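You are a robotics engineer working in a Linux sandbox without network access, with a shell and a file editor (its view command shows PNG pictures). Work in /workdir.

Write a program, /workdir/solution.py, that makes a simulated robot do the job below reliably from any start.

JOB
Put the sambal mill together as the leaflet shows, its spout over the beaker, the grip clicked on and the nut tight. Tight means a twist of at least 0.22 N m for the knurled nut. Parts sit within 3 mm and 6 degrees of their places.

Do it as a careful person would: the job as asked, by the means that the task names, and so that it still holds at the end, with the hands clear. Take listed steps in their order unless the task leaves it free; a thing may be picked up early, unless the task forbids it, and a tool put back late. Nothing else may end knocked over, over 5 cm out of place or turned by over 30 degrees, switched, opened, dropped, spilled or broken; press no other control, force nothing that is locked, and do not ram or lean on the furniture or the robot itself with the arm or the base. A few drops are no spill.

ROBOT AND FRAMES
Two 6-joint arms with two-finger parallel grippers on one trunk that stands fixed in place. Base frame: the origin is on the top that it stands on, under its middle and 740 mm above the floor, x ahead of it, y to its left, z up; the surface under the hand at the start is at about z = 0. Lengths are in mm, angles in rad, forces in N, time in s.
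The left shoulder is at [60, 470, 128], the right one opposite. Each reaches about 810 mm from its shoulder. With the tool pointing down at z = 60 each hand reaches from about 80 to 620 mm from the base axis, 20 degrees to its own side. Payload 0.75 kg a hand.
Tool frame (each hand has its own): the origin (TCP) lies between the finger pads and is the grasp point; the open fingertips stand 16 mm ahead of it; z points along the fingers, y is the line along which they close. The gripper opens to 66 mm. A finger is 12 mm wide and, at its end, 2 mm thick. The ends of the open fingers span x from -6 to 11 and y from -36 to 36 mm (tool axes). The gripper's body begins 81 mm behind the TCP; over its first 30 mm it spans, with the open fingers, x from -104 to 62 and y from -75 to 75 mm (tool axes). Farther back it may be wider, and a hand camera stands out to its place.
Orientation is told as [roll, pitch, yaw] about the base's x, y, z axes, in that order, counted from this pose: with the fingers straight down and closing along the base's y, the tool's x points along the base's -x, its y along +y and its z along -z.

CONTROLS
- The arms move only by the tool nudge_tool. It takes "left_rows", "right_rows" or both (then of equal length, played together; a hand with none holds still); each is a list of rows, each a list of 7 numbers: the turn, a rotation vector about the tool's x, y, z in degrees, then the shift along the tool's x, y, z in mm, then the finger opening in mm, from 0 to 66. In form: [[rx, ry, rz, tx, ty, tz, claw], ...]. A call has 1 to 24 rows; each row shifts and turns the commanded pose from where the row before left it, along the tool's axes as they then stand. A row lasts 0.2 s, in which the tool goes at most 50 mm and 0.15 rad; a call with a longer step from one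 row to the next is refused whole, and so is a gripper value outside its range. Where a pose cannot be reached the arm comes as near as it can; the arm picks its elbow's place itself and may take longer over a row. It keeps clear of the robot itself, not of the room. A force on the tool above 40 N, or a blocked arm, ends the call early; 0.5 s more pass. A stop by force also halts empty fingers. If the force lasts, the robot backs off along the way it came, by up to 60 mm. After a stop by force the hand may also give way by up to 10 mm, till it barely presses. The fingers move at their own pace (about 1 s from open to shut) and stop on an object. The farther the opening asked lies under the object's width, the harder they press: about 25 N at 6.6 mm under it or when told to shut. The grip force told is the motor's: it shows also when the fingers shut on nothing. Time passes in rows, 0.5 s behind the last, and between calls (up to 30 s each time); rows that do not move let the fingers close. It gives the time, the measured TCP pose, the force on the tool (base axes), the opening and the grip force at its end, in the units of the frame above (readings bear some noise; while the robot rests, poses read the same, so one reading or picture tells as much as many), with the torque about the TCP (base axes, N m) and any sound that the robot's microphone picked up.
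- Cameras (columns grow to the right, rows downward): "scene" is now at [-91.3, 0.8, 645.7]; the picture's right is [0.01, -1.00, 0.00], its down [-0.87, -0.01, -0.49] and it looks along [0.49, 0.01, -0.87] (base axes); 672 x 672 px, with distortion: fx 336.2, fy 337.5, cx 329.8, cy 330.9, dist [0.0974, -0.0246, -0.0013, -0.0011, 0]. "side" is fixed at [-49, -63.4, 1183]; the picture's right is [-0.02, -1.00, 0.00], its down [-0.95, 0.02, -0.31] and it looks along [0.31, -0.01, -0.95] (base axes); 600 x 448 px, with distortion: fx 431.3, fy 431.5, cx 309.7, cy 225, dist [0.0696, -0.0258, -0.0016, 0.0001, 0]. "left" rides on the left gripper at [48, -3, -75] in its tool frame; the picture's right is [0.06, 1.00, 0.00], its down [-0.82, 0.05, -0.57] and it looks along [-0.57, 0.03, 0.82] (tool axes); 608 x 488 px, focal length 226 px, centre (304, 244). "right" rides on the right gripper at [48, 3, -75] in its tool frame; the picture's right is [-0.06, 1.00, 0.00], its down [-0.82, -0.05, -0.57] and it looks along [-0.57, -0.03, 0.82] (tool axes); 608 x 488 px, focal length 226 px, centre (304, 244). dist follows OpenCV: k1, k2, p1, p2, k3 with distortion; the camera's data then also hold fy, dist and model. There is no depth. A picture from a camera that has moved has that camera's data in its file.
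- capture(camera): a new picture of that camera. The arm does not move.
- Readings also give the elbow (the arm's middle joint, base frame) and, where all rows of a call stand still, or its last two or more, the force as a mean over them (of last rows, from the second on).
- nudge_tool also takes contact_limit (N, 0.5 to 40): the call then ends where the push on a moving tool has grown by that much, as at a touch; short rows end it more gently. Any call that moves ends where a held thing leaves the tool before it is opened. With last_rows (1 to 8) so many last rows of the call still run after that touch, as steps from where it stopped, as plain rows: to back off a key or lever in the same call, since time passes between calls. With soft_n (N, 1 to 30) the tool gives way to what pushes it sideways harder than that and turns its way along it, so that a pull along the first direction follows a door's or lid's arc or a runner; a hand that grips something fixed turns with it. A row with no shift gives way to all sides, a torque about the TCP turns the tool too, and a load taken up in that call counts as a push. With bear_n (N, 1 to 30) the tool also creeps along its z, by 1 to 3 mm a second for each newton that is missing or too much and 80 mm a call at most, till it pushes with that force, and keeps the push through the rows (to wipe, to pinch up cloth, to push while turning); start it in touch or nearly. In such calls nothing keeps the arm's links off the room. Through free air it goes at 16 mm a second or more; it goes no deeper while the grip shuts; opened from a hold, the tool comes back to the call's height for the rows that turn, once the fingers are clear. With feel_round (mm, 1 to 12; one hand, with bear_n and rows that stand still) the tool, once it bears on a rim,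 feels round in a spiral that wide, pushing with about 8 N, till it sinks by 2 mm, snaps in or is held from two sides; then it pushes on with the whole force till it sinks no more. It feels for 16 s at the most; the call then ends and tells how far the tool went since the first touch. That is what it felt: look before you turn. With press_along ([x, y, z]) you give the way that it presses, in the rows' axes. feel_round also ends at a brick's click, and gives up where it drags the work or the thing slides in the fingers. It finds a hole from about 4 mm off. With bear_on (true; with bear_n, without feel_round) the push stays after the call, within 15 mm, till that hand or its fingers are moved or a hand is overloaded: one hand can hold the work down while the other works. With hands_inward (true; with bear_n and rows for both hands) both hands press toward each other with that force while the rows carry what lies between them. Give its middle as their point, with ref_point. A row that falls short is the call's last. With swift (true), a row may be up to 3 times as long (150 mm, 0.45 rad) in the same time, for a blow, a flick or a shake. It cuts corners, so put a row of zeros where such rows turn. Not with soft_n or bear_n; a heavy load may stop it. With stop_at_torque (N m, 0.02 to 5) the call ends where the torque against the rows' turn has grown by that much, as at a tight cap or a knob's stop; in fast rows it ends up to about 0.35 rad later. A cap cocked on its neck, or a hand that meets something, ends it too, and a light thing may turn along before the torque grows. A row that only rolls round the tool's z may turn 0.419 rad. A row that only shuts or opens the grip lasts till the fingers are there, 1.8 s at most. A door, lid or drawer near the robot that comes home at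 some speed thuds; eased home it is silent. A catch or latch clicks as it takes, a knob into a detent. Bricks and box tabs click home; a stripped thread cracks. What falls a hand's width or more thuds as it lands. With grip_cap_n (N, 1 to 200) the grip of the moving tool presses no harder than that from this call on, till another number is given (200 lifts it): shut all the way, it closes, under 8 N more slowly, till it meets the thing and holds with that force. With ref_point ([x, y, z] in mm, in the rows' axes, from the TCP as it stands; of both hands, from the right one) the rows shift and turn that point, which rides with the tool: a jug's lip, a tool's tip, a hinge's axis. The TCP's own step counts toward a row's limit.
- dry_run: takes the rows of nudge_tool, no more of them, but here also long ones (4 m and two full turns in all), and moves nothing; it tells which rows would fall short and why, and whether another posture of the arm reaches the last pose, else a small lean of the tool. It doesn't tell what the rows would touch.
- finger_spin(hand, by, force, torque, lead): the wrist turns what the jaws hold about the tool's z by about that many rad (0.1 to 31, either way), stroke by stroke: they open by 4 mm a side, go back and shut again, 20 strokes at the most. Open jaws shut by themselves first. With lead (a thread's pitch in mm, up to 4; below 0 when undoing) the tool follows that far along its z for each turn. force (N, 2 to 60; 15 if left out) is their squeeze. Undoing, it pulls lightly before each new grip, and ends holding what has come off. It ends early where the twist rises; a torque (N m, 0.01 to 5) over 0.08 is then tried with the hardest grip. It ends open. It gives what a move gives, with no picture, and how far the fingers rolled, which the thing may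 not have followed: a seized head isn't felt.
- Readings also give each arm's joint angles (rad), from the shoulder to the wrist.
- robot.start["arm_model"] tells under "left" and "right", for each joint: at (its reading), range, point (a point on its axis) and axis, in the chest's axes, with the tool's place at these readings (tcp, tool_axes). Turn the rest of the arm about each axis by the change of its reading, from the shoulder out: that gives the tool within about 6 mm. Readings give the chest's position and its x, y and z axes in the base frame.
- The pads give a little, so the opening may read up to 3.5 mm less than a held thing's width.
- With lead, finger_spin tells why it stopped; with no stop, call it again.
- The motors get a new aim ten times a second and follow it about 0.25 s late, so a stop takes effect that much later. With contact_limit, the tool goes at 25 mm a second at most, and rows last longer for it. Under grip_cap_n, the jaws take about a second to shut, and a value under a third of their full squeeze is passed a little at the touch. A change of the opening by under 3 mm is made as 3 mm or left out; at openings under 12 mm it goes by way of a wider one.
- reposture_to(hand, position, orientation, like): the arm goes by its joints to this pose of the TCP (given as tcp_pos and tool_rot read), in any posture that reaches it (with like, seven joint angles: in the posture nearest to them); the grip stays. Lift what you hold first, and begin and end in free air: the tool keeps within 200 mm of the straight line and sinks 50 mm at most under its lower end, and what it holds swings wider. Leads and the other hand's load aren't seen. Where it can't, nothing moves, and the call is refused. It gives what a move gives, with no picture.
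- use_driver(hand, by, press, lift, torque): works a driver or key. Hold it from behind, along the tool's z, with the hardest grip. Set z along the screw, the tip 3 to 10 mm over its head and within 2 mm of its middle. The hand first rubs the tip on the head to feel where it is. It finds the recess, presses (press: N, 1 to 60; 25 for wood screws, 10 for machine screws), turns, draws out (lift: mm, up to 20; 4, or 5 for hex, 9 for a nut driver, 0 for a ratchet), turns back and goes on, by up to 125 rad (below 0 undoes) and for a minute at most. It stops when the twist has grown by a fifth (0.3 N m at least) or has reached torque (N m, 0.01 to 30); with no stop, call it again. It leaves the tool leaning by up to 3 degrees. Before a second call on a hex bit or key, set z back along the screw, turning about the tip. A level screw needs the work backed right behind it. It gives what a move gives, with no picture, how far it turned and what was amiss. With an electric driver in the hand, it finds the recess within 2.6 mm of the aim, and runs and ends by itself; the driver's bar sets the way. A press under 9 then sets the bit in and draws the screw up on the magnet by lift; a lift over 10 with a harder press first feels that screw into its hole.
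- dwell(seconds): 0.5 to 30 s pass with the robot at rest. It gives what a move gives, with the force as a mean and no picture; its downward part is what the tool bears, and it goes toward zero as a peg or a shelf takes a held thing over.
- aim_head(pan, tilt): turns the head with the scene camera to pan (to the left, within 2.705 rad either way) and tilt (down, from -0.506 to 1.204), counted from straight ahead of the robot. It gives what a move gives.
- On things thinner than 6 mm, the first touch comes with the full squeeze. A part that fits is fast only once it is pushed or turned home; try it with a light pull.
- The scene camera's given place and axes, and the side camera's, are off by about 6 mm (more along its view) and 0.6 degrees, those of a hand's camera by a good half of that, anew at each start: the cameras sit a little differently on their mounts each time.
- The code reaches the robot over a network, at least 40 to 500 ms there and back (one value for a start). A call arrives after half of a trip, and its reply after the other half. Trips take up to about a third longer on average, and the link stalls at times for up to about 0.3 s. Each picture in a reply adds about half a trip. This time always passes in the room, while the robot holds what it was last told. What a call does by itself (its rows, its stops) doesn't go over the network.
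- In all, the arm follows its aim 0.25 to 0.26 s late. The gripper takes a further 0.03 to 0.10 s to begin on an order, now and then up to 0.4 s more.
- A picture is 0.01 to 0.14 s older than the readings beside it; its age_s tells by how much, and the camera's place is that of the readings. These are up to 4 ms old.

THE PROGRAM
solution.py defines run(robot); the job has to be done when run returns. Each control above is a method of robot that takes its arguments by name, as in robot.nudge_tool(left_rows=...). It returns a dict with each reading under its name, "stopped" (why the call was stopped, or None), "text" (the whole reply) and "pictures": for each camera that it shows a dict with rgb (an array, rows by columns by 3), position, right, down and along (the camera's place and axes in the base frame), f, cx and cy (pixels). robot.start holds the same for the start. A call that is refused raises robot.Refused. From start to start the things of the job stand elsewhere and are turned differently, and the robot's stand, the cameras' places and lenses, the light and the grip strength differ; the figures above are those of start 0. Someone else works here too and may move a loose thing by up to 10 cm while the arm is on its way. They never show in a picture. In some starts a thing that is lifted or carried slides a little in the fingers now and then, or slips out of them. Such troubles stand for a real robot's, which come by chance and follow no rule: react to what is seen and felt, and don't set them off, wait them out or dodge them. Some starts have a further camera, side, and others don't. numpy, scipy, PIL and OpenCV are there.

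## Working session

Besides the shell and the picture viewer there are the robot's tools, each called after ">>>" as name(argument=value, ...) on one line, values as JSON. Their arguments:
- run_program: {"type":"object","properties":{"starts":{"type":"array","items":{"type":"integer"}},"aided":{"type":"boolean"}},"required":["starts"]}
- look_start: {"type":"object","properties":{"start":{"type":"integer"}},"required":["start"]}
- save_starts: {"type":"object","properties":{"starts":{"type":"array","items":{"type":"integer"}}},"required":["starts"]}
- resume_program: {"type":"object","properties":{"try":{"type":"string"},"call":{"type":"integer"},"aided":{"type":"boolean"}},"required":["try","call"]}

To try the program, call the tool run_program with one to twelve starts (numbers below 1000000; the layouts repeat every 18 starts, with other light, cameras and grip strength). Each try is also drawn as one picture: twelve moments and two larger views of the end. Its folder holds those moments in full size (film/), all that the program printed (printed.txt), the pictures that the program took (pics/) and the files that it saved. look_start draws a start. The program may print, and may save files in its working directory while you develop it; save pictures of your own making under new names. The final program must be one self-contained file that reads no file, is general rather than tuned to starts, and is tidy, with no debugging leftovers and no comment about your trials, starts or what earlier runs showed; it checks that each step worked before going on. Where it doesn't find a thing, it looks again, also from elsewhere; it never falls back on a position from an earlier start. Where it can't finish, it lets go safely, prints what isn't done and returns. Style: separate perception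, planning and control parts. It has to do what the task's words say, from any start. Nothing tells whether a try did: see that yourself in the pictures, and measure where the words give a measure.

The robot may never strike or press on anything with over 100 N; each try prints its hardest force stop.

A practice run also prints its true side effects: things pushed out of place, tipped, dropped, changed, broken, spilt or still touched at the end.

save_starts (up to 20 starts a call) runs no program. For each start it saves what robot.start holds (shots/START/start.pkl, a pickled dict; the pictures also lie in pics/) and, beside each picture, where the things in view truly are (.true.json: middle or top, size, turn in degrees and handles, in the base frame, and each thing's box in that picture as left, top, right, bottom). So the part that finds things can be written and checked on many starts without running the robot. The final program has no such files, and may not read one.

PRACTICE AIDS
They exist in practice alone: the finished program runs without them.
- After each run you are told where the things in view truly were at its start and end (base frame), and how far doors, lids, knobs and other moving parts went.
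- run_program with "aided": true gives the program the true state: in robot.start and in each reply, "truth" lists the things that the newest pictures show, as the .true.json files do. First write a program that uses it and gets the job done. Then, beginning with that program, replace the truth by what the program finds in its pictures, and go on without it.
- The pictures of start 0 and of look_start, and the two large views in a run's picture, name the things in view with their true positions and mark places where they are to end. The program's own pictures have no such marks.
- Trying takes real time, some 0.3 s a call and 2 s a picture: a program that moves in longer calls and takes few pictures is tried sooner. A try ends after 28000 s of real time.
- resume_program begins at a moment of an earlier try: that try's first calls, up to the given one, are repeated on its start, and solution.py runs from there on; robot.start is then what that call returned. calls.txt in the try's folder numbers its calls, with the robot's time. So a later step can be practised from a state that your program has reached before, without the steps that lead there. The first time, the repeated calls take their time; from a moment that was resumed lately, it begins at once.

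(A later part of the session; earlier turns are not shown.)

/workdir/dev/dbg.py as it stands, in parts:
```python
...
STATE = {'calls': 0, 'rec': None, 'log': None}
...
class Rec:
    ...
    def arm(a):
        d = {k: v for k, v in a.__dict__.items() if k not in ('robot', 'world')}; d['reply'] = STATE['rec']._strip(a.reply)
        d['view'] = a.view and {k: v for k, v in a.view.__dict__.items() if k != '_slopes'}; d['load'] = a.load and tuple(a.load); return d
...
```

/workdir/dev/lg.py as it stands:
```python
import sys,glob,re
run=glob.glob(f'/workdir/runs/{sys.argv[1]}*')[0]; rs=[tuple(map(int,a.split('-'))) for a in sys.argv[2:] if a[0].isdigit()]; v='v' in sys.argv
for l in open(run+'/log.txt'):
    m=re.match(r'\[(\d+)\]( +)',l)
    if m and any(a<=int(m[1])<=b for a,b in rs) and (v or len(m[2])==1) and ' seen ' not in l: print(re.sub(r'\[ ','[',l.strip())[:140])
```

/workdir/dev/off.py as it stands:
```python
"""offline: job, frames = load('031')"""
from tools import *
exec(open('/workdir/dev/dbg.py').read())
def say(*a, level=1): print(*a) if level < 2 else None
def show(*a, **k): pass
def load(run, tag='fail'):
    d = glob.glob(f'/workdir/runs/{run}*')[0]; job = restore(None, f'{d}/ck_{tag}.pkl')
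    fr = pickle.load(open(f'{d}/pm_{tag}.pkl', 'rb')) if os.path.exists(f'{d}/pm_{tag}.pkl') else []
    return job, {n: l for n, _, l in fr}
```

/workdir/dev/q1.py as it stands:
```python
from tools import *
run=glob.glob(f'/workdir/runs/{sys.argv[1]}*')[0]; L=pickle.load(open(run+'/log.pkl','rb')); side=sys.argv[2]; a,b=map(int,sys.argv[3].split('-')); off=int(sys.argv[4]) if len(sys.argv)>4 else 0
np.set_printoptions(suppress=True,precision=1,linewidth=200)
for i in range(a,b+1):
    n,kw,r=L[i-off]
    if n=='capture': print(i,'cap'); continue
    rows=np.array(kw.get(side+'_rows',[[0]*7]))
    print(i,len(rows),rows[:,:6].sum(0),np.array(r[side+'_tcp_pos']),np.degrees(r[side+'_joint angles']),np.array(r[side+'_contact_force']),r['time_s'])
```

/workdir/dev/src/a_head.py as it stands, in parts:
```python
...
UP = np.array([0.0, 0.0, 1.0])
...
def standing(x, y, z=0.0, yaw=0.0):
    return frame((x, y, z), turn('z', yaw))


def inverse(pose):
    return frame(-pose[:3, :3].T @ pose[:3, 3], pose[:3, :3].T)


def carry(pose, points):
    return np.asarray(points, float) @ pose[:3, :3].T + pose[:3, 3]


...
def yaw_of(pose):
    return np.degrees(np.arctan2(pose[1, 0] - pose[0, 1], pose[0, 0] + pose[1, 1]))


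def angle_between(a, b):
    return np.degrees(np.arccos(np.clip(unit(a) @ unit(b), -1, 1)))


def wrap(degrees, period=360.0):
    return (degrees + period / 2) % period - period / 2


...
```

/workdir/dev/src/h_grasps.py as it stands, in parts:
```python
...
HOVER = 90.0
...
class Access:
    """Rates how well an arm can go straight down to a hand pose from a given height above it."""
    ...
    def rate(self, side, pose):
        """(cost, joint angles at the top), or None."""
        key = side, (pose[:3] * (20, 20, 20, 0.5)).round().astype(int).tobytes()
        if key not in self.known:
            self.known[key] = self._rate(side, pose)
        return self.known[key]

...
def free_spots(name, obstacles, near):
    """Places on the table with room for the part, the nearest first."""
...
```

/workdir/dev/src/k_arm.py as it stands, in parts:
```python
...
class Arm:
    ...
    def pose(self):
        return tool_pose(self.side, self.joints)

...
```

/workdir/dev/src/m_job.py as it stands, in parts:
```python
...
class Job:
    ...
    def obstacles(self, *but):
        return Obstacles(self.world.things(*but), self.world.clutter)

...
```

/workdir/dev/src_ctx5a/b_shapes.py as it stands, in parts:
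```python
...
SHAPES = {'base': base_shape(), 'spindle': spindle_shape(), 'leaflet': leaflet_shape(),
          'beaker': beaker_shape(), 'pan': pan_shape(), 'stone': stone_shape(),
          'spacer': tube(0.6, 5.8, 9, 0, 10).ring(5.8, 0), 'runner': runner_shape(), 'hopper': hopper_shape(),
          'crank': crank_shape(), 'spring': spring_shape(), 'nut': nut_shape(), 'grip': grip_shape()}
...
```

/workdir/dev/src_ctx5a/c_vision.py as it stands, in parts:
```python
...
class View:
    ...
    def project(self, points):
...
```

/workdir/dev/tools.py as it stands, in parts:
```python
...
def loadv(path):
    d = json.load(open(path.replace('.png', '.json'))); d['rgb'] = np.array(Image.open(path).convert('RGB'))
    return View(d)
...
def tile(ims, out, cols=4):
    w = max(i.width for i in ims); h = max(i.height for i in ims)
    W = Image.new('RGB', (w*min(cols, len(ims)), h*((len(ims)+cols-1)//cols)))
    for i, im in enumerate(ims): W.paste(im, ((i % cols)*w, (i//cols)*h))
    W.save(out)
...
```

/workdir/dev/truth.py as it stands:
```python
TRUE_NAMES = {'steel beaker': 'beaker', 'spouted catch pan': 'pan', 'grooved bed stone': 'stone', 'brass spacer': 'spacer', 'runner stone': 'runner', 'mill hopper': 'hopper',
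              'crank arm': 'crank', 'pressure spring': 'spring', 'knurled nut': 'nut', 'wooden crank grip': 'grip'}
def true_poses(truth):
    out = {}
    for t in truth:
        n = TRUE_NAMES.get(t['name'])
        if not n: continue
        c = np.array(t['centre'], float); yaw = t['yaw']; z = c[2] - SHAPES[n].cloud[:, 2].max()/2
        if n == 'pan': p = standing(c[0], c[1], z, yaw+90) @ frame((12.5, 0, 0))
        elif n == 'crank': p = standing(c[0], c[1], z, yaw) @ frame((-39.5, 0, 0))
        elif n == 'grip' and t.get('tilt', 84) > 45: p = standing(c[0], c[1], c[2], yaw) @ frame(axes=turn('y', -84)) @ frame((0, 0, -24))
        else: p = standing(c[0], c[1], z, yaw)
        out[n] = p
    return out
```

>>> run_program(starts=[1,2,5,6], aided=true)

```text
start 1: the program ran to its end; ended at 2617 s after 1612 calls; force stops 0; side effects: mill knob is still touched; picture: runs/035_start1/film.png
truly, at the start (base frame, mm): steel beaker middle [305.0, 412.0, 23.0], turned 167.0 degrees; spouted catch pan middle [415.0, 110.0, 14.0], turned 44.0 degrees; grooved bed stone middle [108.0, 255.0, 11.0], turned -142.0 degrees; brass spacer middle [255.0, 196.0, 5.0], turned -107.0 degrees; runner stone middle [240.0, -268.0, 40.0], turned -62.0 degrees; mill hopper middle [374.0, -276.0, 23.0], turned -96.0 degrees; crank arm middle [258.0, -380.0, 18.0], turned -122.0 degrees; pressure spring middle [276.0, -141.0, 9.0], turned -43.0 degrees; knurled nut middle [423.0, -21.0, 8.0], turned 50.0 degrees; wooden crank grip middle [350.0, -142.0, 14.0], turned -76.0 degrees; leaflet middle [577.0, -265.0, 133.0], turned -90.0 degrees; tomato middle [536.0, 285.0, 25.0], turned -10.0 degrees
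truly, at the end (base frame, mm): steel beaker middle [199.0, -20.0, 33.0], turned 46.0 degrees; spouted catch pan middle [279.0, -19.0, 84.0], turned -91.0 degrees; grooved bed stone middle [291.0, -19.0, 85.0], turned 180.0 degrees; brass spacer middle [291.0, -20.0, 92.0], turned -170.0 degrees; runner stone middle [291.0, -20.0, 137.0], turned 43.0 degrees; mill hopper middle [292.0, -20.0, 135.0], turned -24.0 degrees; crank arm middle [319.0, 8.0, 181.0], turned 44.0 degrees; pressure spring middle [290.0, -20.0, 190.0], turned -36.0 degrees; knurled nut middle [291.0, -20.0, 206.0], turned 23.0 degrees; wooden crank grip middle [353.0, 42.0, 265.0], turned -48.0 degrees; tomato middle [541.0, 400.0, 24.0], turned -90.0 degrees; tomato middle [536.0, 285.0, 25.0], turned -10.0 degrees; leaflet middle [577.0, -265.0, 133.0], turned -90.0 degrees; enamel plate middle [561.0, 340.0, 8.0], turned -90.0 degrees; tomato middle [586.0, 340.0, 25.0], turned -50.0 degrees
[33] TROUBLE the beaker is not where it was
[220] TROUBLE something is in the way of the fingers at the spacer
[241] TROUBLE something is in the way of the fingers at the spacer
[261] TROUBLE something is in the way of the fingers at the spacer
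[859] TWIST [0.25 0.43 0.3 0.3 0.24 0.4 ]
[970] TROUBLE the grip does not go on
[1098] TROUBLE the grip does not go on
[1227] TROUBLE the grip does not go on
[1352] TROUBLE the grip does not go on
[1485] TROUBLE the grip does not go on
[1612] TROUBLE the grip does not go on
[1612] persist:2075 Trouble(Trouble('the grip does not go on'))
find@25 beaker@79 pan@142 stone@203 spacer@323 runner@385 hopper@439 crank@531 spring@612 nut@656 tighten@859

start 2: the program ran to its end; ended at 920 s after 611 calls; force stops 0; side effects: mill crank is still touched; picture: runs/035_start2/film.png
truly, at the start (base frame, mm): steel beaker middle [267.0, 117.0, 23.0], turned 132.0 degrees; spouted catch pan middle [324.0, 273.0, 14.0], turned -83.0 degrees; grooved bed stone middle [402.0, -26.0, 11.0], turned 4.0 degrees; brass spacer middle [446.0, 51.0, 5.0], turned -89.0 degrees; runner stone middle [279.0, -333.0, 40.0], turned 122.0 degrees; mill hopper middle [360.0, -187.0, 23.0], turned -64.0 degrees; crank arm middle [63.0, -309.0, 18.0], turned 33.0 degrees; pressure spring middle [76.0, 253.0, 9.0], turned 52.0 degrees; knurled nut middle [64.0, -83.0, 8.0], turned -87.0 degrees; wooden crank grip middle [187.0, -304.0, 14.0], turned 156.0 degrees; leaflet middle [564.0, -247.0, 133.0], turned -88.0 degrees; tomato middle [541.0, 400.0, 24.0], turned -90.0 degrees; tomato middle [536.0, 285.0, 25.0], turned -10.0 degrees; enamel plate middle [561.0, 340.0, 8.0], turned -90.0 degrees; tomato middle [586.0, 340.0, 25.0], turned -50.0 degrees
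truly, at the end (base frame, mm): steel beaker middle [200.0, -20.0, 33.0], turned 101.0 degrees; spouted catch pan middle [278.0, -19.0, 84.0], turned -93.0 degrees; grooved bed stone middle [291.0, -19.0, 85.0], turned 0.0 degrees; brass spacer middle [291.0, -20.0, 92.0], turned -62.0 degrees; runner stone middle [291.0, -20.0, 137.0], turned -161.0 degrees; mill hopper middle [291.0, -20.0, 135.0], turned -20.0 degrees; crank arm middle [275.0, -49.0, 264.0], turned -137.0 degrees; pressure spring middle [76.0, 253.0, 9.0], turned 52.0 degrees; knurled nut middle [64.0, -83.0, 8.0], turned -87.0 degrees; wooden crank grip middle [187.0, -304.0, 14.0], turned 156.0 degrees; leaflet middle [564.0, -247.0, 133.0], turned -88.0 degrees; tomato middle [541.0, 400.0, 24.0], turned -90.0 degrees; tomato middle [536.0, 285.0, 25.0], turned -10.0 degrees; enamel plate middle [561.0, 340.0, 8.0], turned -90.0 degrees; tomato middle [586.0, 340.0, 25.0], turned -50.0 degrees
[237] TROUBLE something is in the way of the fingers at the spacer
[256] TROUBLE something is in the way of the fingers at the spacer
[275] TROUBLE something is in the way of the fingers at the spacer
[294] TROUBLE something is in the way of the fingers at the spacer
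[606] TROUBLE the crank does not go on
[607] TROUBLE there is no place to put the crank down
[608] TROUBLE there is no place to put the crank down
[609] TROUBLE there is no place to put the crank down
[610] TROUBLE there is no place to put the crank down
[611] TROUBLE there is no place to put the crank down
[611] persist:2075 Trouble(Trouble('there is no place to put the crank down'))
find@24 beaker@64 pan@125 stone@222 spacer@355 runner@418 hopper@476

start 5: the program ran to its end; ended at 755 s after 489 calls; force stops 0; side effects: mill crank is still touched; picture: runs/035_start5/film.png
truly, at the start (base frame, mm): steel beaker middle [320.0, 423.0, 23.0], turned -179.0 degrees; spouted catch pan middle [402.0, 174.0, 14.0], turned -126.0 degrees; grooved bed stone middle [180.0, 363.0, 11.0], turned 73.0 degrees; brass spacer middle [82.0, 115.0, 5.0], turned 81.0 degrees; runner stone middle [166.0, -150.0, 40.0], turned 83.0 degrees; mill hopper middle [289.0, -212.0, 23.0], turned 156.0 degrees; crank arm middle [58.0, -284.0, 18.0], turned -153.0 degrees; pressure spring middle [48.0, 65.0, 9.0], turned -97.0 degrees; knurled nut middle [406.0, -202.0, 8.0], turned -60.0 degrees; wooden crank grip middle [171.0, -277.0, 14.0], turned 44.0 degrees; tomato middle [536.0, 335.0, 25.0], turned -10.0 degrees; leaflet middle [572.0, -252.0, 133.0], turned -89.0 degrees
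truly, at the end (base frame, mm): steel beaker middle [199.0, 31.0, 33.0], turned 76.0 degrees; spouted catch pan middle [278.0, 30.0, 84.0], turned -90.0 degrees; grooved bed stone middle [291.0, 30.0, 85.0], turned -91.0 degrees; brass spacer middle [291.0, 30.0, 92.0], turned 113.0 degrees; runner stone middle [291.0, 30.0, 137.0], turned 169.0 degrees; mill hopper middle [291.0, 31.0, 135.0], turned 139.0 degrees; crank arm middle [272.0, 1.0, 251.0], turned -119.0 degrees; pressure spring middle [48.0, 65.0, 9.0], turned -97.0 degrees; knurled nut middle [406.0, -202.0, 8.0], turned -60.0 degrees; wooden crank grip middle [171.0, -277.0, 14.0], turned 44.0 degrees; tomato middle [541.0, 450.0, 24.0], turned -90.0 degrees; tomato middle [536.0, 335.0, 25.0], turned -10.0 degrees; enamel plate middle [561.0, 390.0, 8.0], turned -90.0 degrees; tomato middle [586.0, 390.0, 25.0], turned -50.0 degrees; leaflet middle [572.0, -252.0, 133.0], turned -89.0 degrees
[484] TROUBLE the crank does not go on
[485] TROUBLE there is no place to put the crank down
[486] TROUBLE there is no place to put the crank down
[487] TROUBLE there is no place to put the crank down
[488] TROUBLE there is no place to put the crank down
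[489] TROUBLE there is no place to put the crank down
[489] persist:2075 Trouble(Trouble('there is no place to put the crank down'))
find@25 beaker@66 pan@126 stone@184 spacer@240 runner@302 hopper@357

start 6: the program ran to its end; ended at 1440 s after 810 calls; force stops 0; side effects: none; picture: runs/035_start6/film.png
truly, at the start (base frame, mm): steel beaker middle [144.0, 241.0, 23.0], turned -92.0 degrees; spouted catch pan middle [426.0, 147.0, 14.0], turned 47.0 degrees; grooved bed stone middle [277.0, 263.0, 11.0], turned 93.0 degrees; brass spacer middle [375.0, 301.0, 5.0], turned 9.0 degrees; runner stone middle [216.0, -354.0, 40.0], turned -74.0 degrees; mill hopper middle [356.0, -158.0, 23.0], turned 172.0 degrees; crank arm middle [124.0, -158.0, 18.0], turned 149.0 degrees; pressure spring middle [489.0, 324.0, 9.0], turned 15.0 degrees; knurled nut middle [230.0, -233.0, 8.0], turned -58.0 degrees; wooden crank grip middle [460.0, -259.0, 14.0], turned 33.0 degrees; leaflet middle [611.0, -268.0, 133.0], turned -89.0 degrees; tomato middle [591.0, 450.0, 24.0], turned -90.0 degrees; tomato middle [586.0, 335.0, 25.0], turned -10.0 degrees
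truly, at the end (base frame, mm): steel beaker middle [250.0, 30.0, 33.0], turned -123.0 degrees; spouted catch pan middle [329.0, 30.0, 84.0], turned -90.0 degrees; grooved bed stone middle [341.0, 30.0, 85.0], turned 90.0 degrees; brass spacer middle [341.0, 30.0, 92.0], turned 8.0 degrees; runner stone middle [341.0, 30.0, 137.0], turned 135.0 degrees; mill hopper middle [342.0, 29.0, 135.0], turned -141.0 degrees; crank arm middle [303.0, 20.0, 181.0], turned -166.0 degrees; pressure spring middle [342.0, 30.0, 190.0], turned -39.0 degrees; knurled nut middle [341.0, 30.0, 206.0], turned -163.0 degrees; wooden crank grip middle [259.0, 9.0, 199.0], turned -160.0 degrees; tomato middle [591.0, 450.0, 24.0], turned -90.0 degrees; leaflet middle [611.0, -268.0, 133.0], turned -89.0 degrees; tomato middle [586.0, 335.0, 25.0], turned -10.0 degrees
[298] TROUBLE the runner has slipped out of the fingers
[733] TWIST [0.26 0.25 0.29 0.26 0.42]
find@24 beaker@64 pan@125 stone@186 spacer@242 runner@306 hopper@363 crank@424 spring@479 nut@523 tighten@733 grip@785 click@807
```

```bash
cd /workdir/dev; python lg.py 035_start1 203-222 v | grep -v "seen\|Trace\|File\|firm" | head -24; echo; python lg.py 035_start1 262-290 v | grep "down\|at \|width\|plan"; python q1.py 035_start1 left 214-220
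```

```text
[203] mill 0.77 1150.05 tip [0.58 0.54 -0.12] [-0.06 0.25 0. ]
[203] fitted stone [0.77 0.8 0.8 ] 213.10 [0.04 0.21 -0.76 0.23 0.56 -0.84] [0.69 0.53 1.36 1.45 1.35 2.34]
[203] PLACED stone 0.77 [0.05 0.21 -0.76 0.24 0.56 -0.84]
[203] CHECKPOINT stone 203
[206] plan spacer left 1.28 True [-78.48 19.45 120.02 45.34 65.46 42.64] [-78.31 25.01 86.83 47.2 56.74 92.92]
[209] part spacer 0.98 158.92 [-1.23 0.75 -6.6 0. 0. 0. ] [0.62 0.39 1.96]
[212] part spacer 0.98 248.01 [-0.97 -1.17 0.81 0. 0. 0. ] [0.21 0.13 0.95]
[213]   down [-1.17 -1.09 -23.82] 8.00 [-0.4 4.4 3.2]
[214]   down [-0.8 0.46 -15.55] 7.94 [0.1 2.9 3.1]
[215]   down [-0.98 1.91 -10.63] 5.18 [1.1 0.6 3.3]
[216]   down [-0.43 2.37 -7.92] 3.54 [1. -1.1 3.1]
[217]   down [-0.23 0.58 -5.17] 2.64 [-0.2 -2.2 3. ]
[218]   down [-0.05 0.22 -3.05] 2.00 [-0.5 -1.7 4. ]
[219]   down [-0.08 0.32 -3.1 ] 2.00 [0. -3.5 6.2]
[220]   down [-0.12 0.44 -3.04] 2.00 [-2.6 -0.5 10.2]
[220] TROUBLE something is in the way of the fingers at the spacer
[220] CHECKPOINT t220 220
[220] fit:1973 > take:1831 Trouble('something is in the way of the fingers at the spacer')

[268] plan spacer left 2.17 True [-77.92 20.27 120.4 46.06 64.36 41.96] [-78.31 25.01 86.83 47.2 56.74 92.92]
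[275]   down [-2.12 1.3 -23.45] 8.00 [0. -0.2 3.8]
[276]   down [-1.35 -0.26 -15.15] 8.00 [1.4 -1.7 4. ]
[277]   down [-0.92 0.06 -11.41] 5.05 [2.1 -1.7 3.9]
[278]   down [0.22 -0.87 -7.54] 3.80 [0.5 -2. 4.1]
[279]   down [0.32 -1. -4.29] 2.51 [0.2 0.6 2.4]
[280]   down [0.27 -0.98 -3.03] 2.00 [-1.2 2.9 5. ]
[281]   down [0.29 -0.74 -2.92] 2.00 [-3.5 6.3 11.9]
[282]   down [0.22 -0.62 -2.91] 2.00 [-4.8 7.1 14.7]
[282] at [0.22 -0.62 -2.91] [-0.24 0.72 0.62]
[283] width 16.80 32.70
214 4 [ 0.   0.   0.  -6.  -0.4  5.3] [240.7 185.   24.4] [ 79.7  17.9   0.  119.6 -44.3  65.2 -38.8] [0.1 2.9 3.1] 349.9
215 3 [ 0.   0.   0.  -3.4 -1.2  3.8] [240.8 183.6  19.5] [ 79.7  18.7   0.  119.6 -44.7  64.5 -38. ] [1.1 0.6 3.3] 351.1
216 2 [ 0.   0.   0.  -2.4 -1.9  2.5] [240.2 183.2  16.8] [ 79.8  19.1   0.  119.6 -44.8  64.1 -37.4] [ 1.  -1.1  3.1] 352.1
217 3 [ 0.   0.   0.   0.9 -1.6  4.2] [239.9 185.1  14. ] [ 79.8  19.2   0.  120.3 -45.3  63.5 -37. ] [-0.2 -2.2  3. ] 353.3
218 2 [ 0.   0.   0.  -1.3 -0.7  1.5] [239.7 185.5  11.9] [ 79.8  19.4   0.  120.5 -45.5  63.1 -36.6] [-0.5 -1.7  4. ] 354.3
219 2 [ 0.   0.   0.  -1.3 -0.3  1.5] [239.7 185.4  11.9] [ 79.9  19.4   0.  120.6 -45.6  63.1 -36.5] [ 0.  -3.5  6.2] 355.3
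220 2 [ 0.   0.   0.  -1.3 -0.4  1.5] [239.7 185.3  11.8] [ 80.   19.4   0.  120.6 -45.7  63.  -36.3] [-2.6 -0.5 10.2] 356.3
```

```bash
cd /workdir/dev; python lg.py 035_start5 358-440 | cut -c1-120; python lg.py 035_start5 392-412 v | grep down
```

```text
[359] plan crank right 1.54 True [105.34 -3.72 146.81 -34.51 52.52 -47.53] [72.5 26.02 66.31 -21.81 69.46 -127.75]
[362] part crank 0.81 724.27 [-6.4 4.03 3.07 0. 0. 0.14] [0.12 0.12 0.49]
[365] part crank 0.70 833.62 [0.29 -0.19 -1.18 -0. 0. 0.09] [0.1 0.1 0.37]
[372] at [0.11 -0.05 -0.38] [-0.72 -0. 0.51]
[373] width 33.10 32.80
[375] held crank 0.69 612.18 [-0.62 0.09 0.96 1.42 1.74 -0.07]
[379] held crank 0.73 708.71 [-1.32 0.08 -0.78 -1.86 6.93 0.42]
[379] mill 0.73 410.54 tip [0.49 -1.37 -0.57] [0.18 0.21 0.01]
[379] turn runner 0.49 124.59 5.39
[379] mill 0.73 411.57 tip [0.5 -1.36 -0.54] [0.18 0.21 0.01]
[381] held crank 0.68 711.38 [-0.02 -0.21 -0.14 0.27 -0.38 -0.06]
[381] mill 0.70 581.41 tip [0.19 0.66 0.33] [0.29 0.16 0.24]
[381] over [36.51 -12.72 4.03 0.02 0.5 -0.08]
[390] aimed [-0.05 1.16 1.97 0.04 0.46 0.26]
[393] left -5.00 [3.8 12.9 0.6]
[402] left 11.32 [0.5 6.6 7.3]
[405] left 11.43 [1.5 7.9 9. ]
[407] left 11.21 [0.8 5.2 8.6]
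[410] held crank 0.68 682.76 [-0.02 -0.41 1.46 -4.33 3.91 -0.45]
[411] SEAT crank [1.6 0.12 12.22 -1.42 2.27 -0.83]
[416] held crank 0.73 724.49 [-0.73 -0.42 1.03 -1.54 1.07 0.48]
[416] mill 0.71 608.71 tip [0.93 -0.39 -0.12] [0.31 0.4 0.27]
[416] turn runner 0.59 53.82 -26.17
[416] mill 0.71 608.71 tip [0.93 -0.39 -0.12] [0.31 0.4 0.27]
[418] held crank 0.76 723.08 [-0.32 -0.44 0.67 -1.32 0.56 0.15]
[418] mill 0.69 561.32 tip [0.47 -0.47 -0.34] [-0.05 0.06 0.16]
[418] over [-22.79 -7.62 -3.85 0.9 -0.46 0.04]
[430] aimed [-0.6 0.18 -0.37 0.5 -0.51 0. ]
[433] left -4.32 [-0.4 0.4 2.3]
[440] left 12.93 [-1. 2.9 10.1]
[392]   down [-1.41 1.03 -2.55] 3.50 [3.5 11.2 1.7]
[393]   down [-1.55 1.17 1.76] 3.50 [3.8 12.9 0.6]
[394]   down [0.21 0. -9.15] 3.98 [3.3 13.4 1.3]
[395]   down [0.09 -0.09 -7.06] 3.05 [3.9 13.5 1.9]
[396]   down [0.07 -0.09 -4.96] 2.67 [3.8 12.9 1.4]
[397]   down [0.06 -0.13 -4.78] 2.00 [1.9 9.1 1.9]
[398]   down [-0.06 -0.19 -2.76] 2.20 [3.9 12.3 1. ]
[399]   down [0. -0.18 -0.46] 2.00 [3.6 12.2 1.6]
[400]   down [0.11 -0.41 -19.89] 4.00 [1.7 8. 1.6]
[401]   down [0.03 -0.57 -18.74] 4.00 [2.4 11. 4.4]
[402]   down [-0.06 -0.67 -18.82] 4.00 [0.5 6.6 7.3]
[404]   down [-0.05 -0.82 -19.04] 4.00 [1.1 1.2 2.6]
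[405]   down [-0.15 -0.92 -18.93] 4.00 [1.5 7.9 9. ]
[407]   down [0.04 -0.95 -18.71] 4.00 [0.8 5.2 8.6]
[409]   down [-0.18 -1.13 -15.93] 4.00 [-0.1 3.5 10.3]
```

```bash
cd /workdir/dev; cat > tv.py <<'E'
"""tv.py RUN a-b name: fitted poses against the truth"""
from tools import *
run=glob.glob(f'/workdir/runs/{sys.argv[1]}*')[0]; lo,hi=map(int,sys.argv[2].split('-')); names=sys.argv[3:]
KEY={'stone':'bed','crank':'crank arm'}
for f in sorted(glob.glob(run+'/fits/*.pkl')):
    if not lo<=int(os.path.basename(f)[:4])<=hi: continue
    d=pickle.load(open(f,'rb'))
    if d['name'] not in names: continue
    t=[x for x in d['truth'] or [] if KEY.get(d['name'],d['name']) in x['name']]; p=d['pose']
    mid=carry(p,(SHAPES[d['name']].low+SHAPES[d['name']].high)/2)
    print(os.path.basename(f)[:-4], os.path.basename(d['pic'])[:-4], mid.round(1), round(yaw_of(p),1), round(angle_between(p[:3,2],UP),1), '| true', *[(x['centre'],x['yaw'],x.get('tilt'), 'dyaw60', round(wrap(yaw_of(p)-x['yaw'],60),1)) for x in t])
E
python tv.py 035_start5 240-484 runner; python tv.py 035_start2 355-606 runner; python tv.py 035_start5 375-420 crank; python sh.py 035_start5 240-420 only='"runner"' size=250 cols=5
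```

```text
0246_0_runner 283_right [ 171.  -144.    38.5] -5.7 0.5 | true ([166.0, -150.0, 40.0], 83.0, 0, 'dyaw60', np.float64(-28.7))
0249_0_runner 286_right [ 171.5 -144.1   38.6] -6.3 0.4 | true ([166.0, -150.0, 40.0], 83.0, 0, 'dyaw60', np.float64(-29.3))
0261_0_runner 299_right [ 168.1 -146.4  108.7] -5.6 1.5 | true ([163.0, -151.0, 110.0], 84.0, 2, 'dyaw60', np.float64(-29.6))
0264_0_runner 302_right [241.   15.8 278.4] 30.5 0.4 | true ([234.0, 13.0, 279.0], 120.0, 1, 'dyaw60', np.float64(-29.5))
0266_0_runner 304_right [337.   48.4 282.8] 30.7 0.3 | true ([331.0, 46.0, 284.0], 120.0, 0, 'dyaw60', np.float64(-29.3))
0296_0_runner 336_right [295.6  32.7 135.3] 30.5 5.6 | true ([291.0, 29.0, 137.0], 135.0, 0, 'dyaw60', np.float64(15.5))
0302_0_runner 342_right [296.3  34.3 136. ] 24.6 0.6 | true ([291.0, 30.0, 137.0], 169.0, 0, 'dyaw60', np.float64(-24.4))
0379_0_runner 422_right [296.5  33.3 136.5] 30.1 0.4 | true ([291.0, 30.0, 137.0], 168.0, 0, 'dyaw60', np.float64(-17.9))
0416_0_runner 460_right [296.6  34.3 135.9] 4.2 0.6 | true ([291.0, 30.0, 137.0], 169.0, 0, 'dyaw60', np.float64(15.2))
0453_0_runner 499_right [296.8  34.6 136.4] 44.3 0.2 | true ([291.0, 30.0, 137.0], 169.0, 0, 'dyaw60', np.float64(-4.7))
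0359_0_runner 400_right [ 276.8 -336.3   38.9] 30.9 0.3 | true ([279.0, -333.0, 40.0], 122.0, 0, 'dyaw60', np.float64(28.9))
0361_0_runner 402_right [ 276.8 -336.4   38.5] 30.3 0.2 | true ([279.0, -333.0, 40.0], 122.0, 0, 'dyaw60', np.float64(28.3))
0364_0_runner 405_right [ 277.4 -336.    39.4] 30.7 0.1 | true ([279.0, -333.0, 40.0], 122.0, 0, 'dyaw60', np.float64(28.7))
0376_0_runner 417_right [ 271.9 -339.2  109.1] 31.2 1.4 | true ([274.0, -336.0, 110.0], 122.0, 1, 'dyaw60', np.float64(29.2))
0379_0_runner 421_right [255.9 -54.9 278. ] 104.2 0.5 | true ([254.0, -52.0, 279.0], -165.0, 1, 'dyaw60', np.float64(29.2))
0381_0_runner 423_right [331.3   7.3 282.1] 104.4 1.1 | true ([329.0, 11.0, 283.0], -165.0, 1, 'dyaw60', np.float64(29.4))
0412_0_runner 455_right [294.  -23.8 135.7] 108.1 0.3 | true ([291.0, -20.0, 137.0], -160.0, 0, 'dyaw60', np.float64(28.1))
0418_0_runner 461_right [292.5 -23.7 135.2] 107.5 0.3 | true ([290.0, -20.0, 137.0], -161.0, 0, 'dyaw60', np.float64(28.5))
0497_0_runner 542_right [293.7 -22.8 136.2] 139.1 0.9 | true ([291.0, -19.0, 137.0], -161.0, 0, 'dyaw60', np.float64(0.1))
0535_0_runner 582_right [294.7 -23.4 136.5] 132.7 0.1 | true ([291.0, -19.0, 137.0], -162.0, 0, 'dyaw60', np.float64(-5.3))
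0573_0_runner 621_right [294.8 -23.3 136.1] 117.4 0.3 | true ([291.0, -20.0, 137.0], -162.0, 0, 'dyaw60', np.float64(-20.6))
0375_0_crank 417_right [  61.9 -281.1   85.6] -151.7 1.4 | true ([57.0, -286.0, 86.0], -152.0, 1, 'dyaw60', np.float64(0.3))
0379_0_crank 422_right [307.    5.2 259.7] -124.6 7.5 | true ([299.0, 2.0, 258.0], -126.0, 1, 'dyaw60', np.float64(1.4))
0381_0_crank 424_right [241.4  11.8 255. ] -119.6 0.5 | true ([234.0, 8.0, 253.0], -120.0, 8, 'dyaw60', np.float64(0.4))
0410_0_crank 454_right [279.2   0.5 194.3] -120.5 2.8 | true ([271.0, -4.0, 193.0], -121.0, 3, 'dyaw60', np.float64(0.5))
0416_0_crank 460_right [236.7 -15.4 263.9] -119.7 1.8 | true ([229.0, -19.0, 260.0], -120.0, 6, 'dyaw60', np.float64(0.3))
0418_0_crank 462_right [301.5   6.7 263.5] -119.5 1.1 | true ([294.0, 3.0, 258.0], -120.0, 8, 'dyaw60', np.float64(0.5))
```

View /workdir/v/a.png

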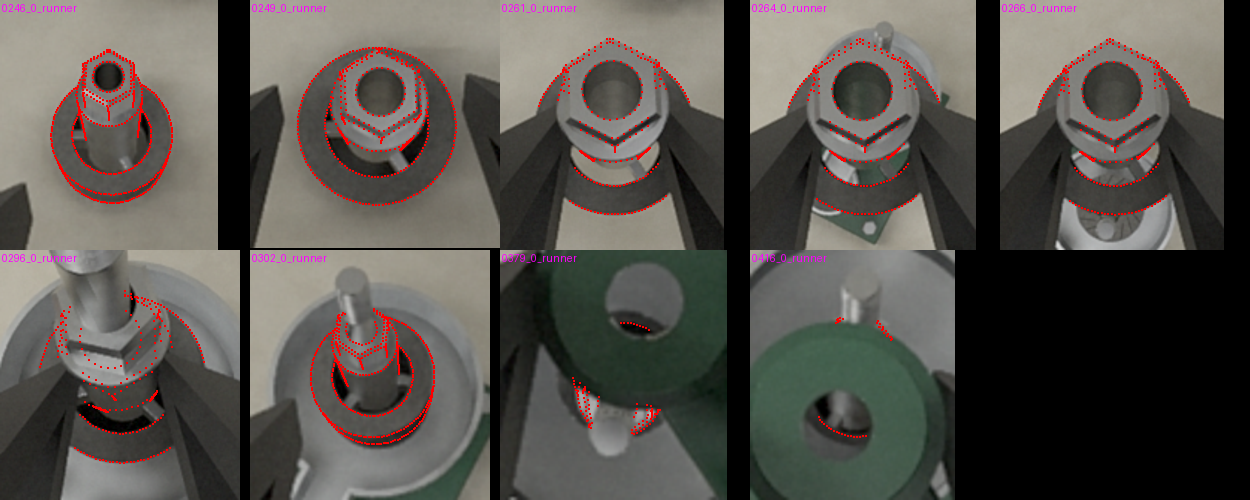

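```bash
cd /workdir/dev; python lg.py 035_start5 375-420 v | grep firm; python tv.py 035_start2 476-606 crank | cut -c1-110; python tv.py 035_start1 440-531 crank | cut -c1-110;  python tv.py 035_start6 363-424 crank | cut -c1-110; python sh.py 035_start5 375-381 only='"crank"' size=420 cols=3
```

```text
[375]   firm/slid 0.69 0.70 [0.19 -0.15 0.29 -0.86 -1.18 -0. ]
[379]   firm/slid 0.64 0.73 [-1.04 0.09 -0.14 -1.7 6.37 0.39]
[381]   firm/slid 0.68 0.72 [-0.85 -1.83 3.97 -6.59 4.42 -0.06]
[410]   firm/slid 0.68 0.67 [-0.18 -0.26 0.25 -0.01 -0.02 0.04]
[416]   firm/slid 0.73 0.74 [-0.36 -0.66 1.07 -2.41 0.92 0.03]
[418]   firm/slid 0.76 0.75 [-0.32 -0.72 1.17 -2.19 0.85 -0.02]
0481_0_crank 526_right [  60.6 -307.    16.4] 32.4 2.4 | true ([63.0, -309.0, 18.0], 33.0, 0, 'dyaw60', np.flo
0484_0_crank 529_right [  61.1 -307.    16.1] 32.2 1.3 | true ([63.0, -309.0, 18.0], 33.0, 0, 'dyaw60', np.flo
0494_0_crank 539_right [  59.  -312.2   83.4] 32.9 2.8 | true ([62.0, -314.0, 85.0], 34.0, 3, 'dyaw60', np.flo
0497_0_crank 542_right [305.8 -96.5 256.3] -102.6 0.4 | true ([304.0, -93.0, 256.0], -102.0, 0, 'dyaw60', np.f
0500_0_crank 545_right [254.2 -28.4 256.4] -132.2 0.4 | true ([251.0, -27.0, 257.0], -131.0, 3, 'dyaw60', np.f
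0529_0_crank 576_right [271.2 -52.4 188.9] -128.4 3.3 | true ([267.0, -51.0, 194.0], -128.0, 1, 'dyaw60', np.f
0535_0_crank 582_right [277.9 -19.4 256.6] -130.6 3.4 | true ([274.0, -17.0, 262.0], -130.0, 7, 'dyaw60', np.f
0537_0_crank 584_right [236.2 -72.3 265.6] -137.6 4.7 | true ([233.0, -71.0, 267.0], -137.0, 3, 'dyaw60', np.f
0566_0_crank 614_right [268.4 -50.  192.2] -133.7 0.3 | true ([264.0, -49.0, 192.0], -133.0, 3, 'dyaw60', np.f
0573_0_crank 621_right [318.8 -94.5 263.1] -135.8 2.9 | true ([316.0, -91.0, 263.0], -135.0, 4, 'dyaw60', np.f
0575_0_crank 623_right [290.1 -92.2 259.8] -137.1 0.6 | true ([287.0, -89.0, 259.0], -136.0, 2, 'dyaw60', np.f
0603_0_crank 652_right [265.4 -49.  191.5] -139.2 4.0 | true ([261.0, -46.0, 192.0], -138.0, 3, 'dyaw60', np.f
0444_0_crank 488_right [ 266.6 -375.7   17.1] -120.9 0.7 | true ([258.0, -380.0, 18.0], -122.0, 0, 'dyaw60', n
0447_0_crank 491_right [ 266.6 -375.4   17. ] -120.9 0.9 | true ([258.0, -380.0, 18.0], -122.0, 0, 'dyaw60', n
0459_0_crank 503_right [ 262.1 -379.5   87.6] -120.4 2.2 | true ([253.0, -384.0, 89.0], -121.0, 1, 'dyaw60', n
0462_0_crank 506_right [303.  -33.3 252.1] 10.9 5.2 | true ([299.0, -36.0, 253.0], 10.0, 8, 'dyaw60', np.float
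0464_0_crank 508_right [357.7  17.9 262.7] 39.4 1.1 | true ([354.0, 14.0, 263.0], 39.0, 3, 'dyaw60', np.float6
0492_0_crank 537_right [324.4   7.4 178.7] 39.0 3.8 | true ([323.0, 5.0, 180.0], 38.0, 2, 'dyaw60', np.float64
0498_0_crank 544_right [282.9  -5.3 254.6] 40.2 8.6 | true ([279.0, -9.0, 256.0], 40.0, 10, 'dyaw60', np.float
0500_0_crank 546_right [286.3   8.9 261.5] 40.2 0.6 | true ([282.0, 5.0, 262.0], 39.0, 1, 'dyaw60', np.float64
0525_0_crank 571_right [326.9   9.6 179.2] 39.2 1.9 | true ([322.0, 5.0, 180.0], 39.0, 3, 'dyaw60', np.float64
0531_0_crank 578_right [326.5   9.9 178.4] 39.3 3.4 | true ([322.0, 5.0, 180.0], 39.0, 4, 'dyaw60', np.float64
0369_0_crank 411_right [ 122.7 -160.3   16.8] 149.0 0.5 | true ([124.0, -158.0, 18.0], 149.0, 0, 'dyaw60', np.
0373_0_crank 415_right [ 123.  -160.3   16.4] 149.0 0.7 | true ([124.0, -158.0, 18.0], 149.0, 0, 'dyaw60', np.
0385_0_crank 427_right [ 122.2 -165.6   87.9] 147.6 0.9 | true ([124.0, -164.0, 89.0], 148.0, 1, 'dyaw60', np.
0388_0_crank 431_right [280.7 -12.9 255.1] -168.7 0.7 | true ([283.0, -11.0, 255.0], -169.0, 1, 'dyaw60', np.f
0390_0_crank 433_right [313.4  38.6 261.3] -162.1 0.4 | true ([315.0, 40.0, 261.0], -162.0, 1, 'dyaw60', np.fl
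0418_0_crank 462_right [302.6  15.9 180.5] -161.9 1.6 | true ([304.0, 18.0, 180.0], -162.0, 2, 'dyaw60', np.fl
0424_0_crank 468_right [301.6  16.7 180.6] -162.3 1.6 | true ([303.0, 18.0, 180.0], -163.0, 4, 'dyaw60', np.fl
```

View /workdir/v/a.png

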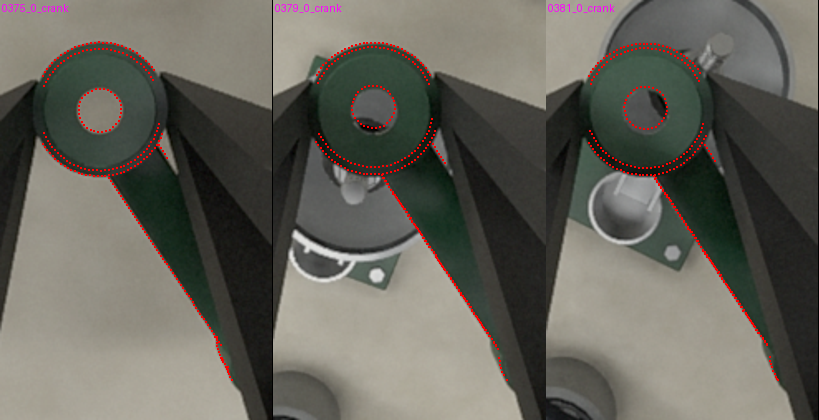

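```bash
cd /workdir/dev; python lg.py 035_start1 476-493 | cut -c1-120; python lg.py 035_start1 860-930 | cut -c1-120; python tv.py 035_start1 860-970 grip crank| cut -c1-96
```

```text
[478] left -5.00 [1.8 3.7 1.6]
[487] left 6.83 [1.6 3.7 8.6]
[491] left -4.88 [0.6 1.8 8.6]
[492] held crank 0.69 1057.29 [-0.53 -1.19 -2.79 -0.3 -3.29 0.18]
[493] SEAT crank [-0.33 -0.22 -5.06 0.18 -3.72 -0.31]
[861] turn crank 0.66 217.69 -1.80
[861] plan grip right 5.00 True [50.56 27.72 90.28 -3.29 64.14 126.73] [38.74 38.79 66.77 82.36 79.78 75.82]
[863] part grip 0.72 397.19 [-0.56 -0.76 0.71 -0. -0. -0.19] [0.16 0.09 0.57]
[866] part grip 0.72 477.72 [0.51 0. 0.08 -0. 0. -0.25] [0.13 0.15 0.32]
[874] at [-0.46 -1.39 0.11] [-0.62 0.55 0.02]
[875] width 28.60 33.20
[878] held grip 0.81 468.58 [-0.77 1.18 0.89 -0.85 -0.18 -0.59]
[882] held grip 0.84 474.86 [0.07 -0.12 0.35 0.41 0.17 -0. ]
[882] mill 0.85 474.16 tip [-0.33 0.69 -0.64] [-0.1 -0.54 0.52]
[882] turn crank 0.79 274.68 -0.42
[882] mill 0.81 728.13 tip [-1.53 2.02 -1.72] [-0.38 -0.81 0.43]
[884] held grip 0.83 473.62 [0.05 -0.02 0.06 0.03 0.03 0. ]
[884] mill 0.82 1101.24 tip [0.08 0.36 -1.16] [-0.15 0.15 0.02]
[884] over [12.91 -3.29 -0.31 -0.15 0.32 -0.05]
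[895] aimed [-0.44 0.08 -3.17 -1.57 0.92 0.2 ]
[895] left 7.17 [5.7 1.4 6.9]
[896] left -5.00 [4.5 1.3 2.1]
[901] left 9.73 [1.1 0.1 13.9]
[902] left 2.23 [6.7 3.4 9.7]
[903] left 2.26 [5.9 2.3 10.4]
[905] held grip 0.80 473.80 [-0.02 -1.56 0.51 -2.13 0.18 -0.05]
[906] SEAT grip [1.17 -1.59 4.93 0.37 -0.78 0.23]
[911] held grip 0.84 477.69 [-0.59 1.11 0.06 1.7 0.81 0.02]
[911] mill 0.84 454.61 tip [-0.65 1.44 -0.26] [-0.26 -0.71 0.63]
[911] turn crank 0.77 282.96 -0.16
[911] mill 0.78 737.31 tip [-1.69 2.52 -1. ] [-0.5 -1.01 0.47]
[913] held grip 0.84 475.56 [0.05 0.03 0.02 0.05 -0. 0. ]
[913] mill 0.80 1070.75 tip [0.02 0.37 -1.76] [-0.2 0.27 0.16]
[913] over [12.42 -4.69 3.56 0.14 0.17 0.3 ]
[923] aimed [-0.84 -0.17 -3.38 -1.44 0.48 0.47]
[923] left 7.38 [7.8 4.1 7.8]
[924] left -5.00 [6.3 2.8 1.4]
[930] left 6.12 [2.7 0.1 11.9]
0861_0_crank 917_scene [326.4   8.1 181.2] 37.5 0.0 | true ([322.0, 4.0, 181.0], 37.0, 0, 'dyaw6
0863_0_grip 919_right [ 355.8 -138.    13.6] -74.9 85.9 | true ([350.0, -142.0, 14.0], -76.0, 84
0866_0_grip 922_right [ 356.5 -138.    14.2] -75.1 84.6 | true ([350.0, -142.0, 14.0], -76.0, 84
0878_0_grip 934_right [ 354.4 -143.8   74.1] -73.6 86.1 | true ([348.0, -148.0, 73.0], -48.0, 86
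0882_0_crank 938_right [325.5   9.5 180.9] 37.6 1.5 | true ([322.0, 4.0, 181.0], 37.0, 0, 'dyaw6
0882_0_grip 938_right [377.7  40.7 243.9] -59.1 0.5 | true ([374.0, 36.0, 243.0], -59.0, 0, 'dya
0884_0_grip 940_right [347.6  41.8 246. ] -58.7 1.1 | true ([344.0, 38.0, 245.0], -59.0, 1, 'dya
0905_0_grip 962_right [361.9  36.3 201.3] -58.5 1.5 | true ([358.0, 32.0, 200.0], -58.0, 1, 'dya
0911_0_crank 968_right [325.3  10.  181. ] 37.5 1.8 | true ([322.0, 4.0, 181.0], 37.0, 0, 'dyaw6
0911_0_grip 968_right [373.9  40.9 251.7] -58.8 2.0 | true ([370.0, 36.0, 250.0], -57.0, 1, 'dya
0913_0_grip 970_right [347.8  43.8 242.2] -58.9 1.2 | true ([344.0, 39.0, 241.0], -57.0, 2, 'dya
0934_0_grip 991_right [361.5  36.4 201.2] -59.1 2.0 | true ([358.0, 32.0, 200.0], -57.0, 2, 'dya
0940_0_crank 997_right [325.3   9.5 180.3] 39.0 1.1 | true ([322.0, 4.0, 181.0], 37.0, 0, 'dyaw6
0940_0_grip 997_right [374.6  40.1 249.1] -59.0 1.2 | true ([371.0, 35.0, 248.0], -57.0, 1, 'dya
0943_0_grip 1000_right [347.   42.9 244.4] -59.3 0.2 | true ([343.0, 39.0, 243.0], -57.0, 1, 'dy
0967_0_grip 1025_right [361.   36.6 201.5] -60.3 2.2 | true ([357.0, 32.0, 200.0], -57.0, 2, 'dy
```

```bash
cd /workdir/dev; python lg.py 035_start6 280-306 | cut -c1-170; python lg.py 035_start5 283-302 | cut -c1-120; python lg.py 035_start1 25-40 | cut -c1-120; cat > o1.py <<'E'
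from off import *
job,fr=load('035_start5'); arm=job.arms['right']; ob=job.obstacles()
sp=free_spots('crank',ob,arm.pose[:2,3]); print(len(sp), sp[:5], len(job.world.clutter))
access = Access(ob, 52, HOVER, 5.0)
for s in sp[:6]:
    print(s,[ (y,round(r[0],1)) for y in range(0,360,20) for r in [access.rate('right',standing(*s,0,y)@inverse(arm.load.pose))] if r])
E
python o1.py; grep -h heard ../runs/035*/log.txt | cut -c1-100
```

```text
[295] left -5.14 [10.6 6.9 12. ]
[296] held runner 0.66 808.79 [-1.13 1.92 -0.67 -4.97 2.21 -2.2 ]
[297] SEAT runner [0.83 0.4 -3.96 -0.7 -0.17 -4.43]
[298] TEXT stopped in row 6 (right hand): the held thing left the tool; the commanded pose is now the measured one | stopped in row 6 (right
[298] TROUBLE the runner has slipped out of the fingers
[298] CHECKPOINT t298 298
[298] fit:1974 > put:1940 > lift_clear:1678 > rise:1579 > glide:1525 > send:1481 Trouble('the runner has slipped out of the fingers')
[298] Traceback (most recent call last):
[306] mill 0.73 1710.55 tip [-0.05 -1.83 0.38] [0.17 -0.16 0.03]
[306] turn runner 0.78 648.31 -139.58
[306] fitted runner [0.77 0.77 0.77] 651.68 [0.29 -0.52 -0.18 -0.72 0.12 1.43] [0.14 0.26 0.77 0.26 0.17 1.84]
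[306] PLACED runner 0.77 [0.29 -0.52 -0.18 -0.72 0.12 1.43]
[306] CHECKPOINT runner 306
[295] left -3.51 [2.1 16.7 12.6]
[296] held runner 0.44 724.83 [5.21 1.32 0.23 -0.41 -2.86 -1.68]
[297] SEAT runner [2.03 2.18 -0.59 3.52 -4.63 0.16]
[302] mill 0.73 880.72 tip [0.22 -0.67 -0.67] [0.09 0.36 -0.07]
[302] fitted runner [0.63 0.63 0.63] 549.45 [-0.07 0.13 0.17 -0.38 0.15 -5.94] [0.27 0.26 1.11 0.29 0.29 2.59]
[302] PLACED runner 0.63 [-0.07 0.13 0.17 -0.34 0.14 -5.94]
[302] CHECKPOINT runner 302
[25] mill 0.76 1489.98 tip [-0.01 -0.27 -1.69] [-0.12 0.52 -0.01]
[25] CHECKPOINT find 25
[25] cal [294.88 -15.95 0.81 0.95 0.27 -0.04 0.35 1.68 5. 0.11 -0.08 -0.07 1.91 -2.56 -0.93] [[-1.44 -1.19 -1.81 -0.58 -
[28] plan beaker left 0.44 True [-31.9 3.58 131.75 26.16 62.93 42.36] [-82.75 25.55 94.89 31.35 46.55 107.17]
[30] part beaker 0.79 674.42 [-4.41 2.1 -1.41 0. 0. 0. ] [0.16 0.22 0.36]
[33] part beaker 0.08 880.98 [-8.29 5.57 0.22 0. 0. 0. ] [0.29 0.52 1.02]
[33] TROUBLE the beaker is not where it was
[33] CHECKPOINT t33 33
[33] fit:1973 > take:1827 > sight_loose:980 Trouble('the beaker is not where it was')
[33] Traceback (most recent call last):
[39] plan beaker left 0.43 True [-21.79 5.09 129.62 29.6 60.15 49.96] [-82.75 25.55 94.89 31.35 46.55 107.17]
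27 [[480. 105.]
 [445. 175.]
 [410. 210.]
 [305. 245.]
 [270. 245.]] 1041
[480. 105.] []
[445. 175.] []
[410. 210.] []
[305. 245.] []
[270. 245.] []
[480. 140.] []
[1547] TEXT None | heard: snap
[1550] TEXT None | heard: pop
[804] TEXT None | heard: snap
```

```bash
cd /workdir/dev; cat > o2.py <<'E'
from off import *
ims=[]
for run,tag in [a.split(':') for a in sys.argv[1:]]:
    job,fr=load(run,tag); d=glob.glob(f'/workdir/runs/{run}*')[0]; ck=STATE['calls']
    L=pickle.load(open(d+'/log.pkl','rb')); n=sum(1 for k,kw,_ in L[:ck+1] if k=='capture' and kw['camera']=='scene')
    p=sorted(glob.glob(d+'/pics/*_scene.png'),key=lambda f:int(os.path.basename(f).split('_')[0])); p=[x for x in p if int(os.path.basename(x).split('_')[0])>0][n-1]
    v=loadv(p); v.pose=job.head_fix@v.pose; im=Image.fromarray(v.rgb); dr=ImageDraw.Draw(im)
    c=job.world.clutter; 
    for u,w in v.project(c[c[:,2]==10]): dr.point((u,w),fill=(255,0,0)); dr.point((u+1,w),fill=(255,0,0))
    ims.append(im.crop((0,130,672,560)))
tile(ims,'/workdir/v/a.png',2)
E
python o2.py 035_start5:fail 035_start2:fail
```

```text
(no output)
```

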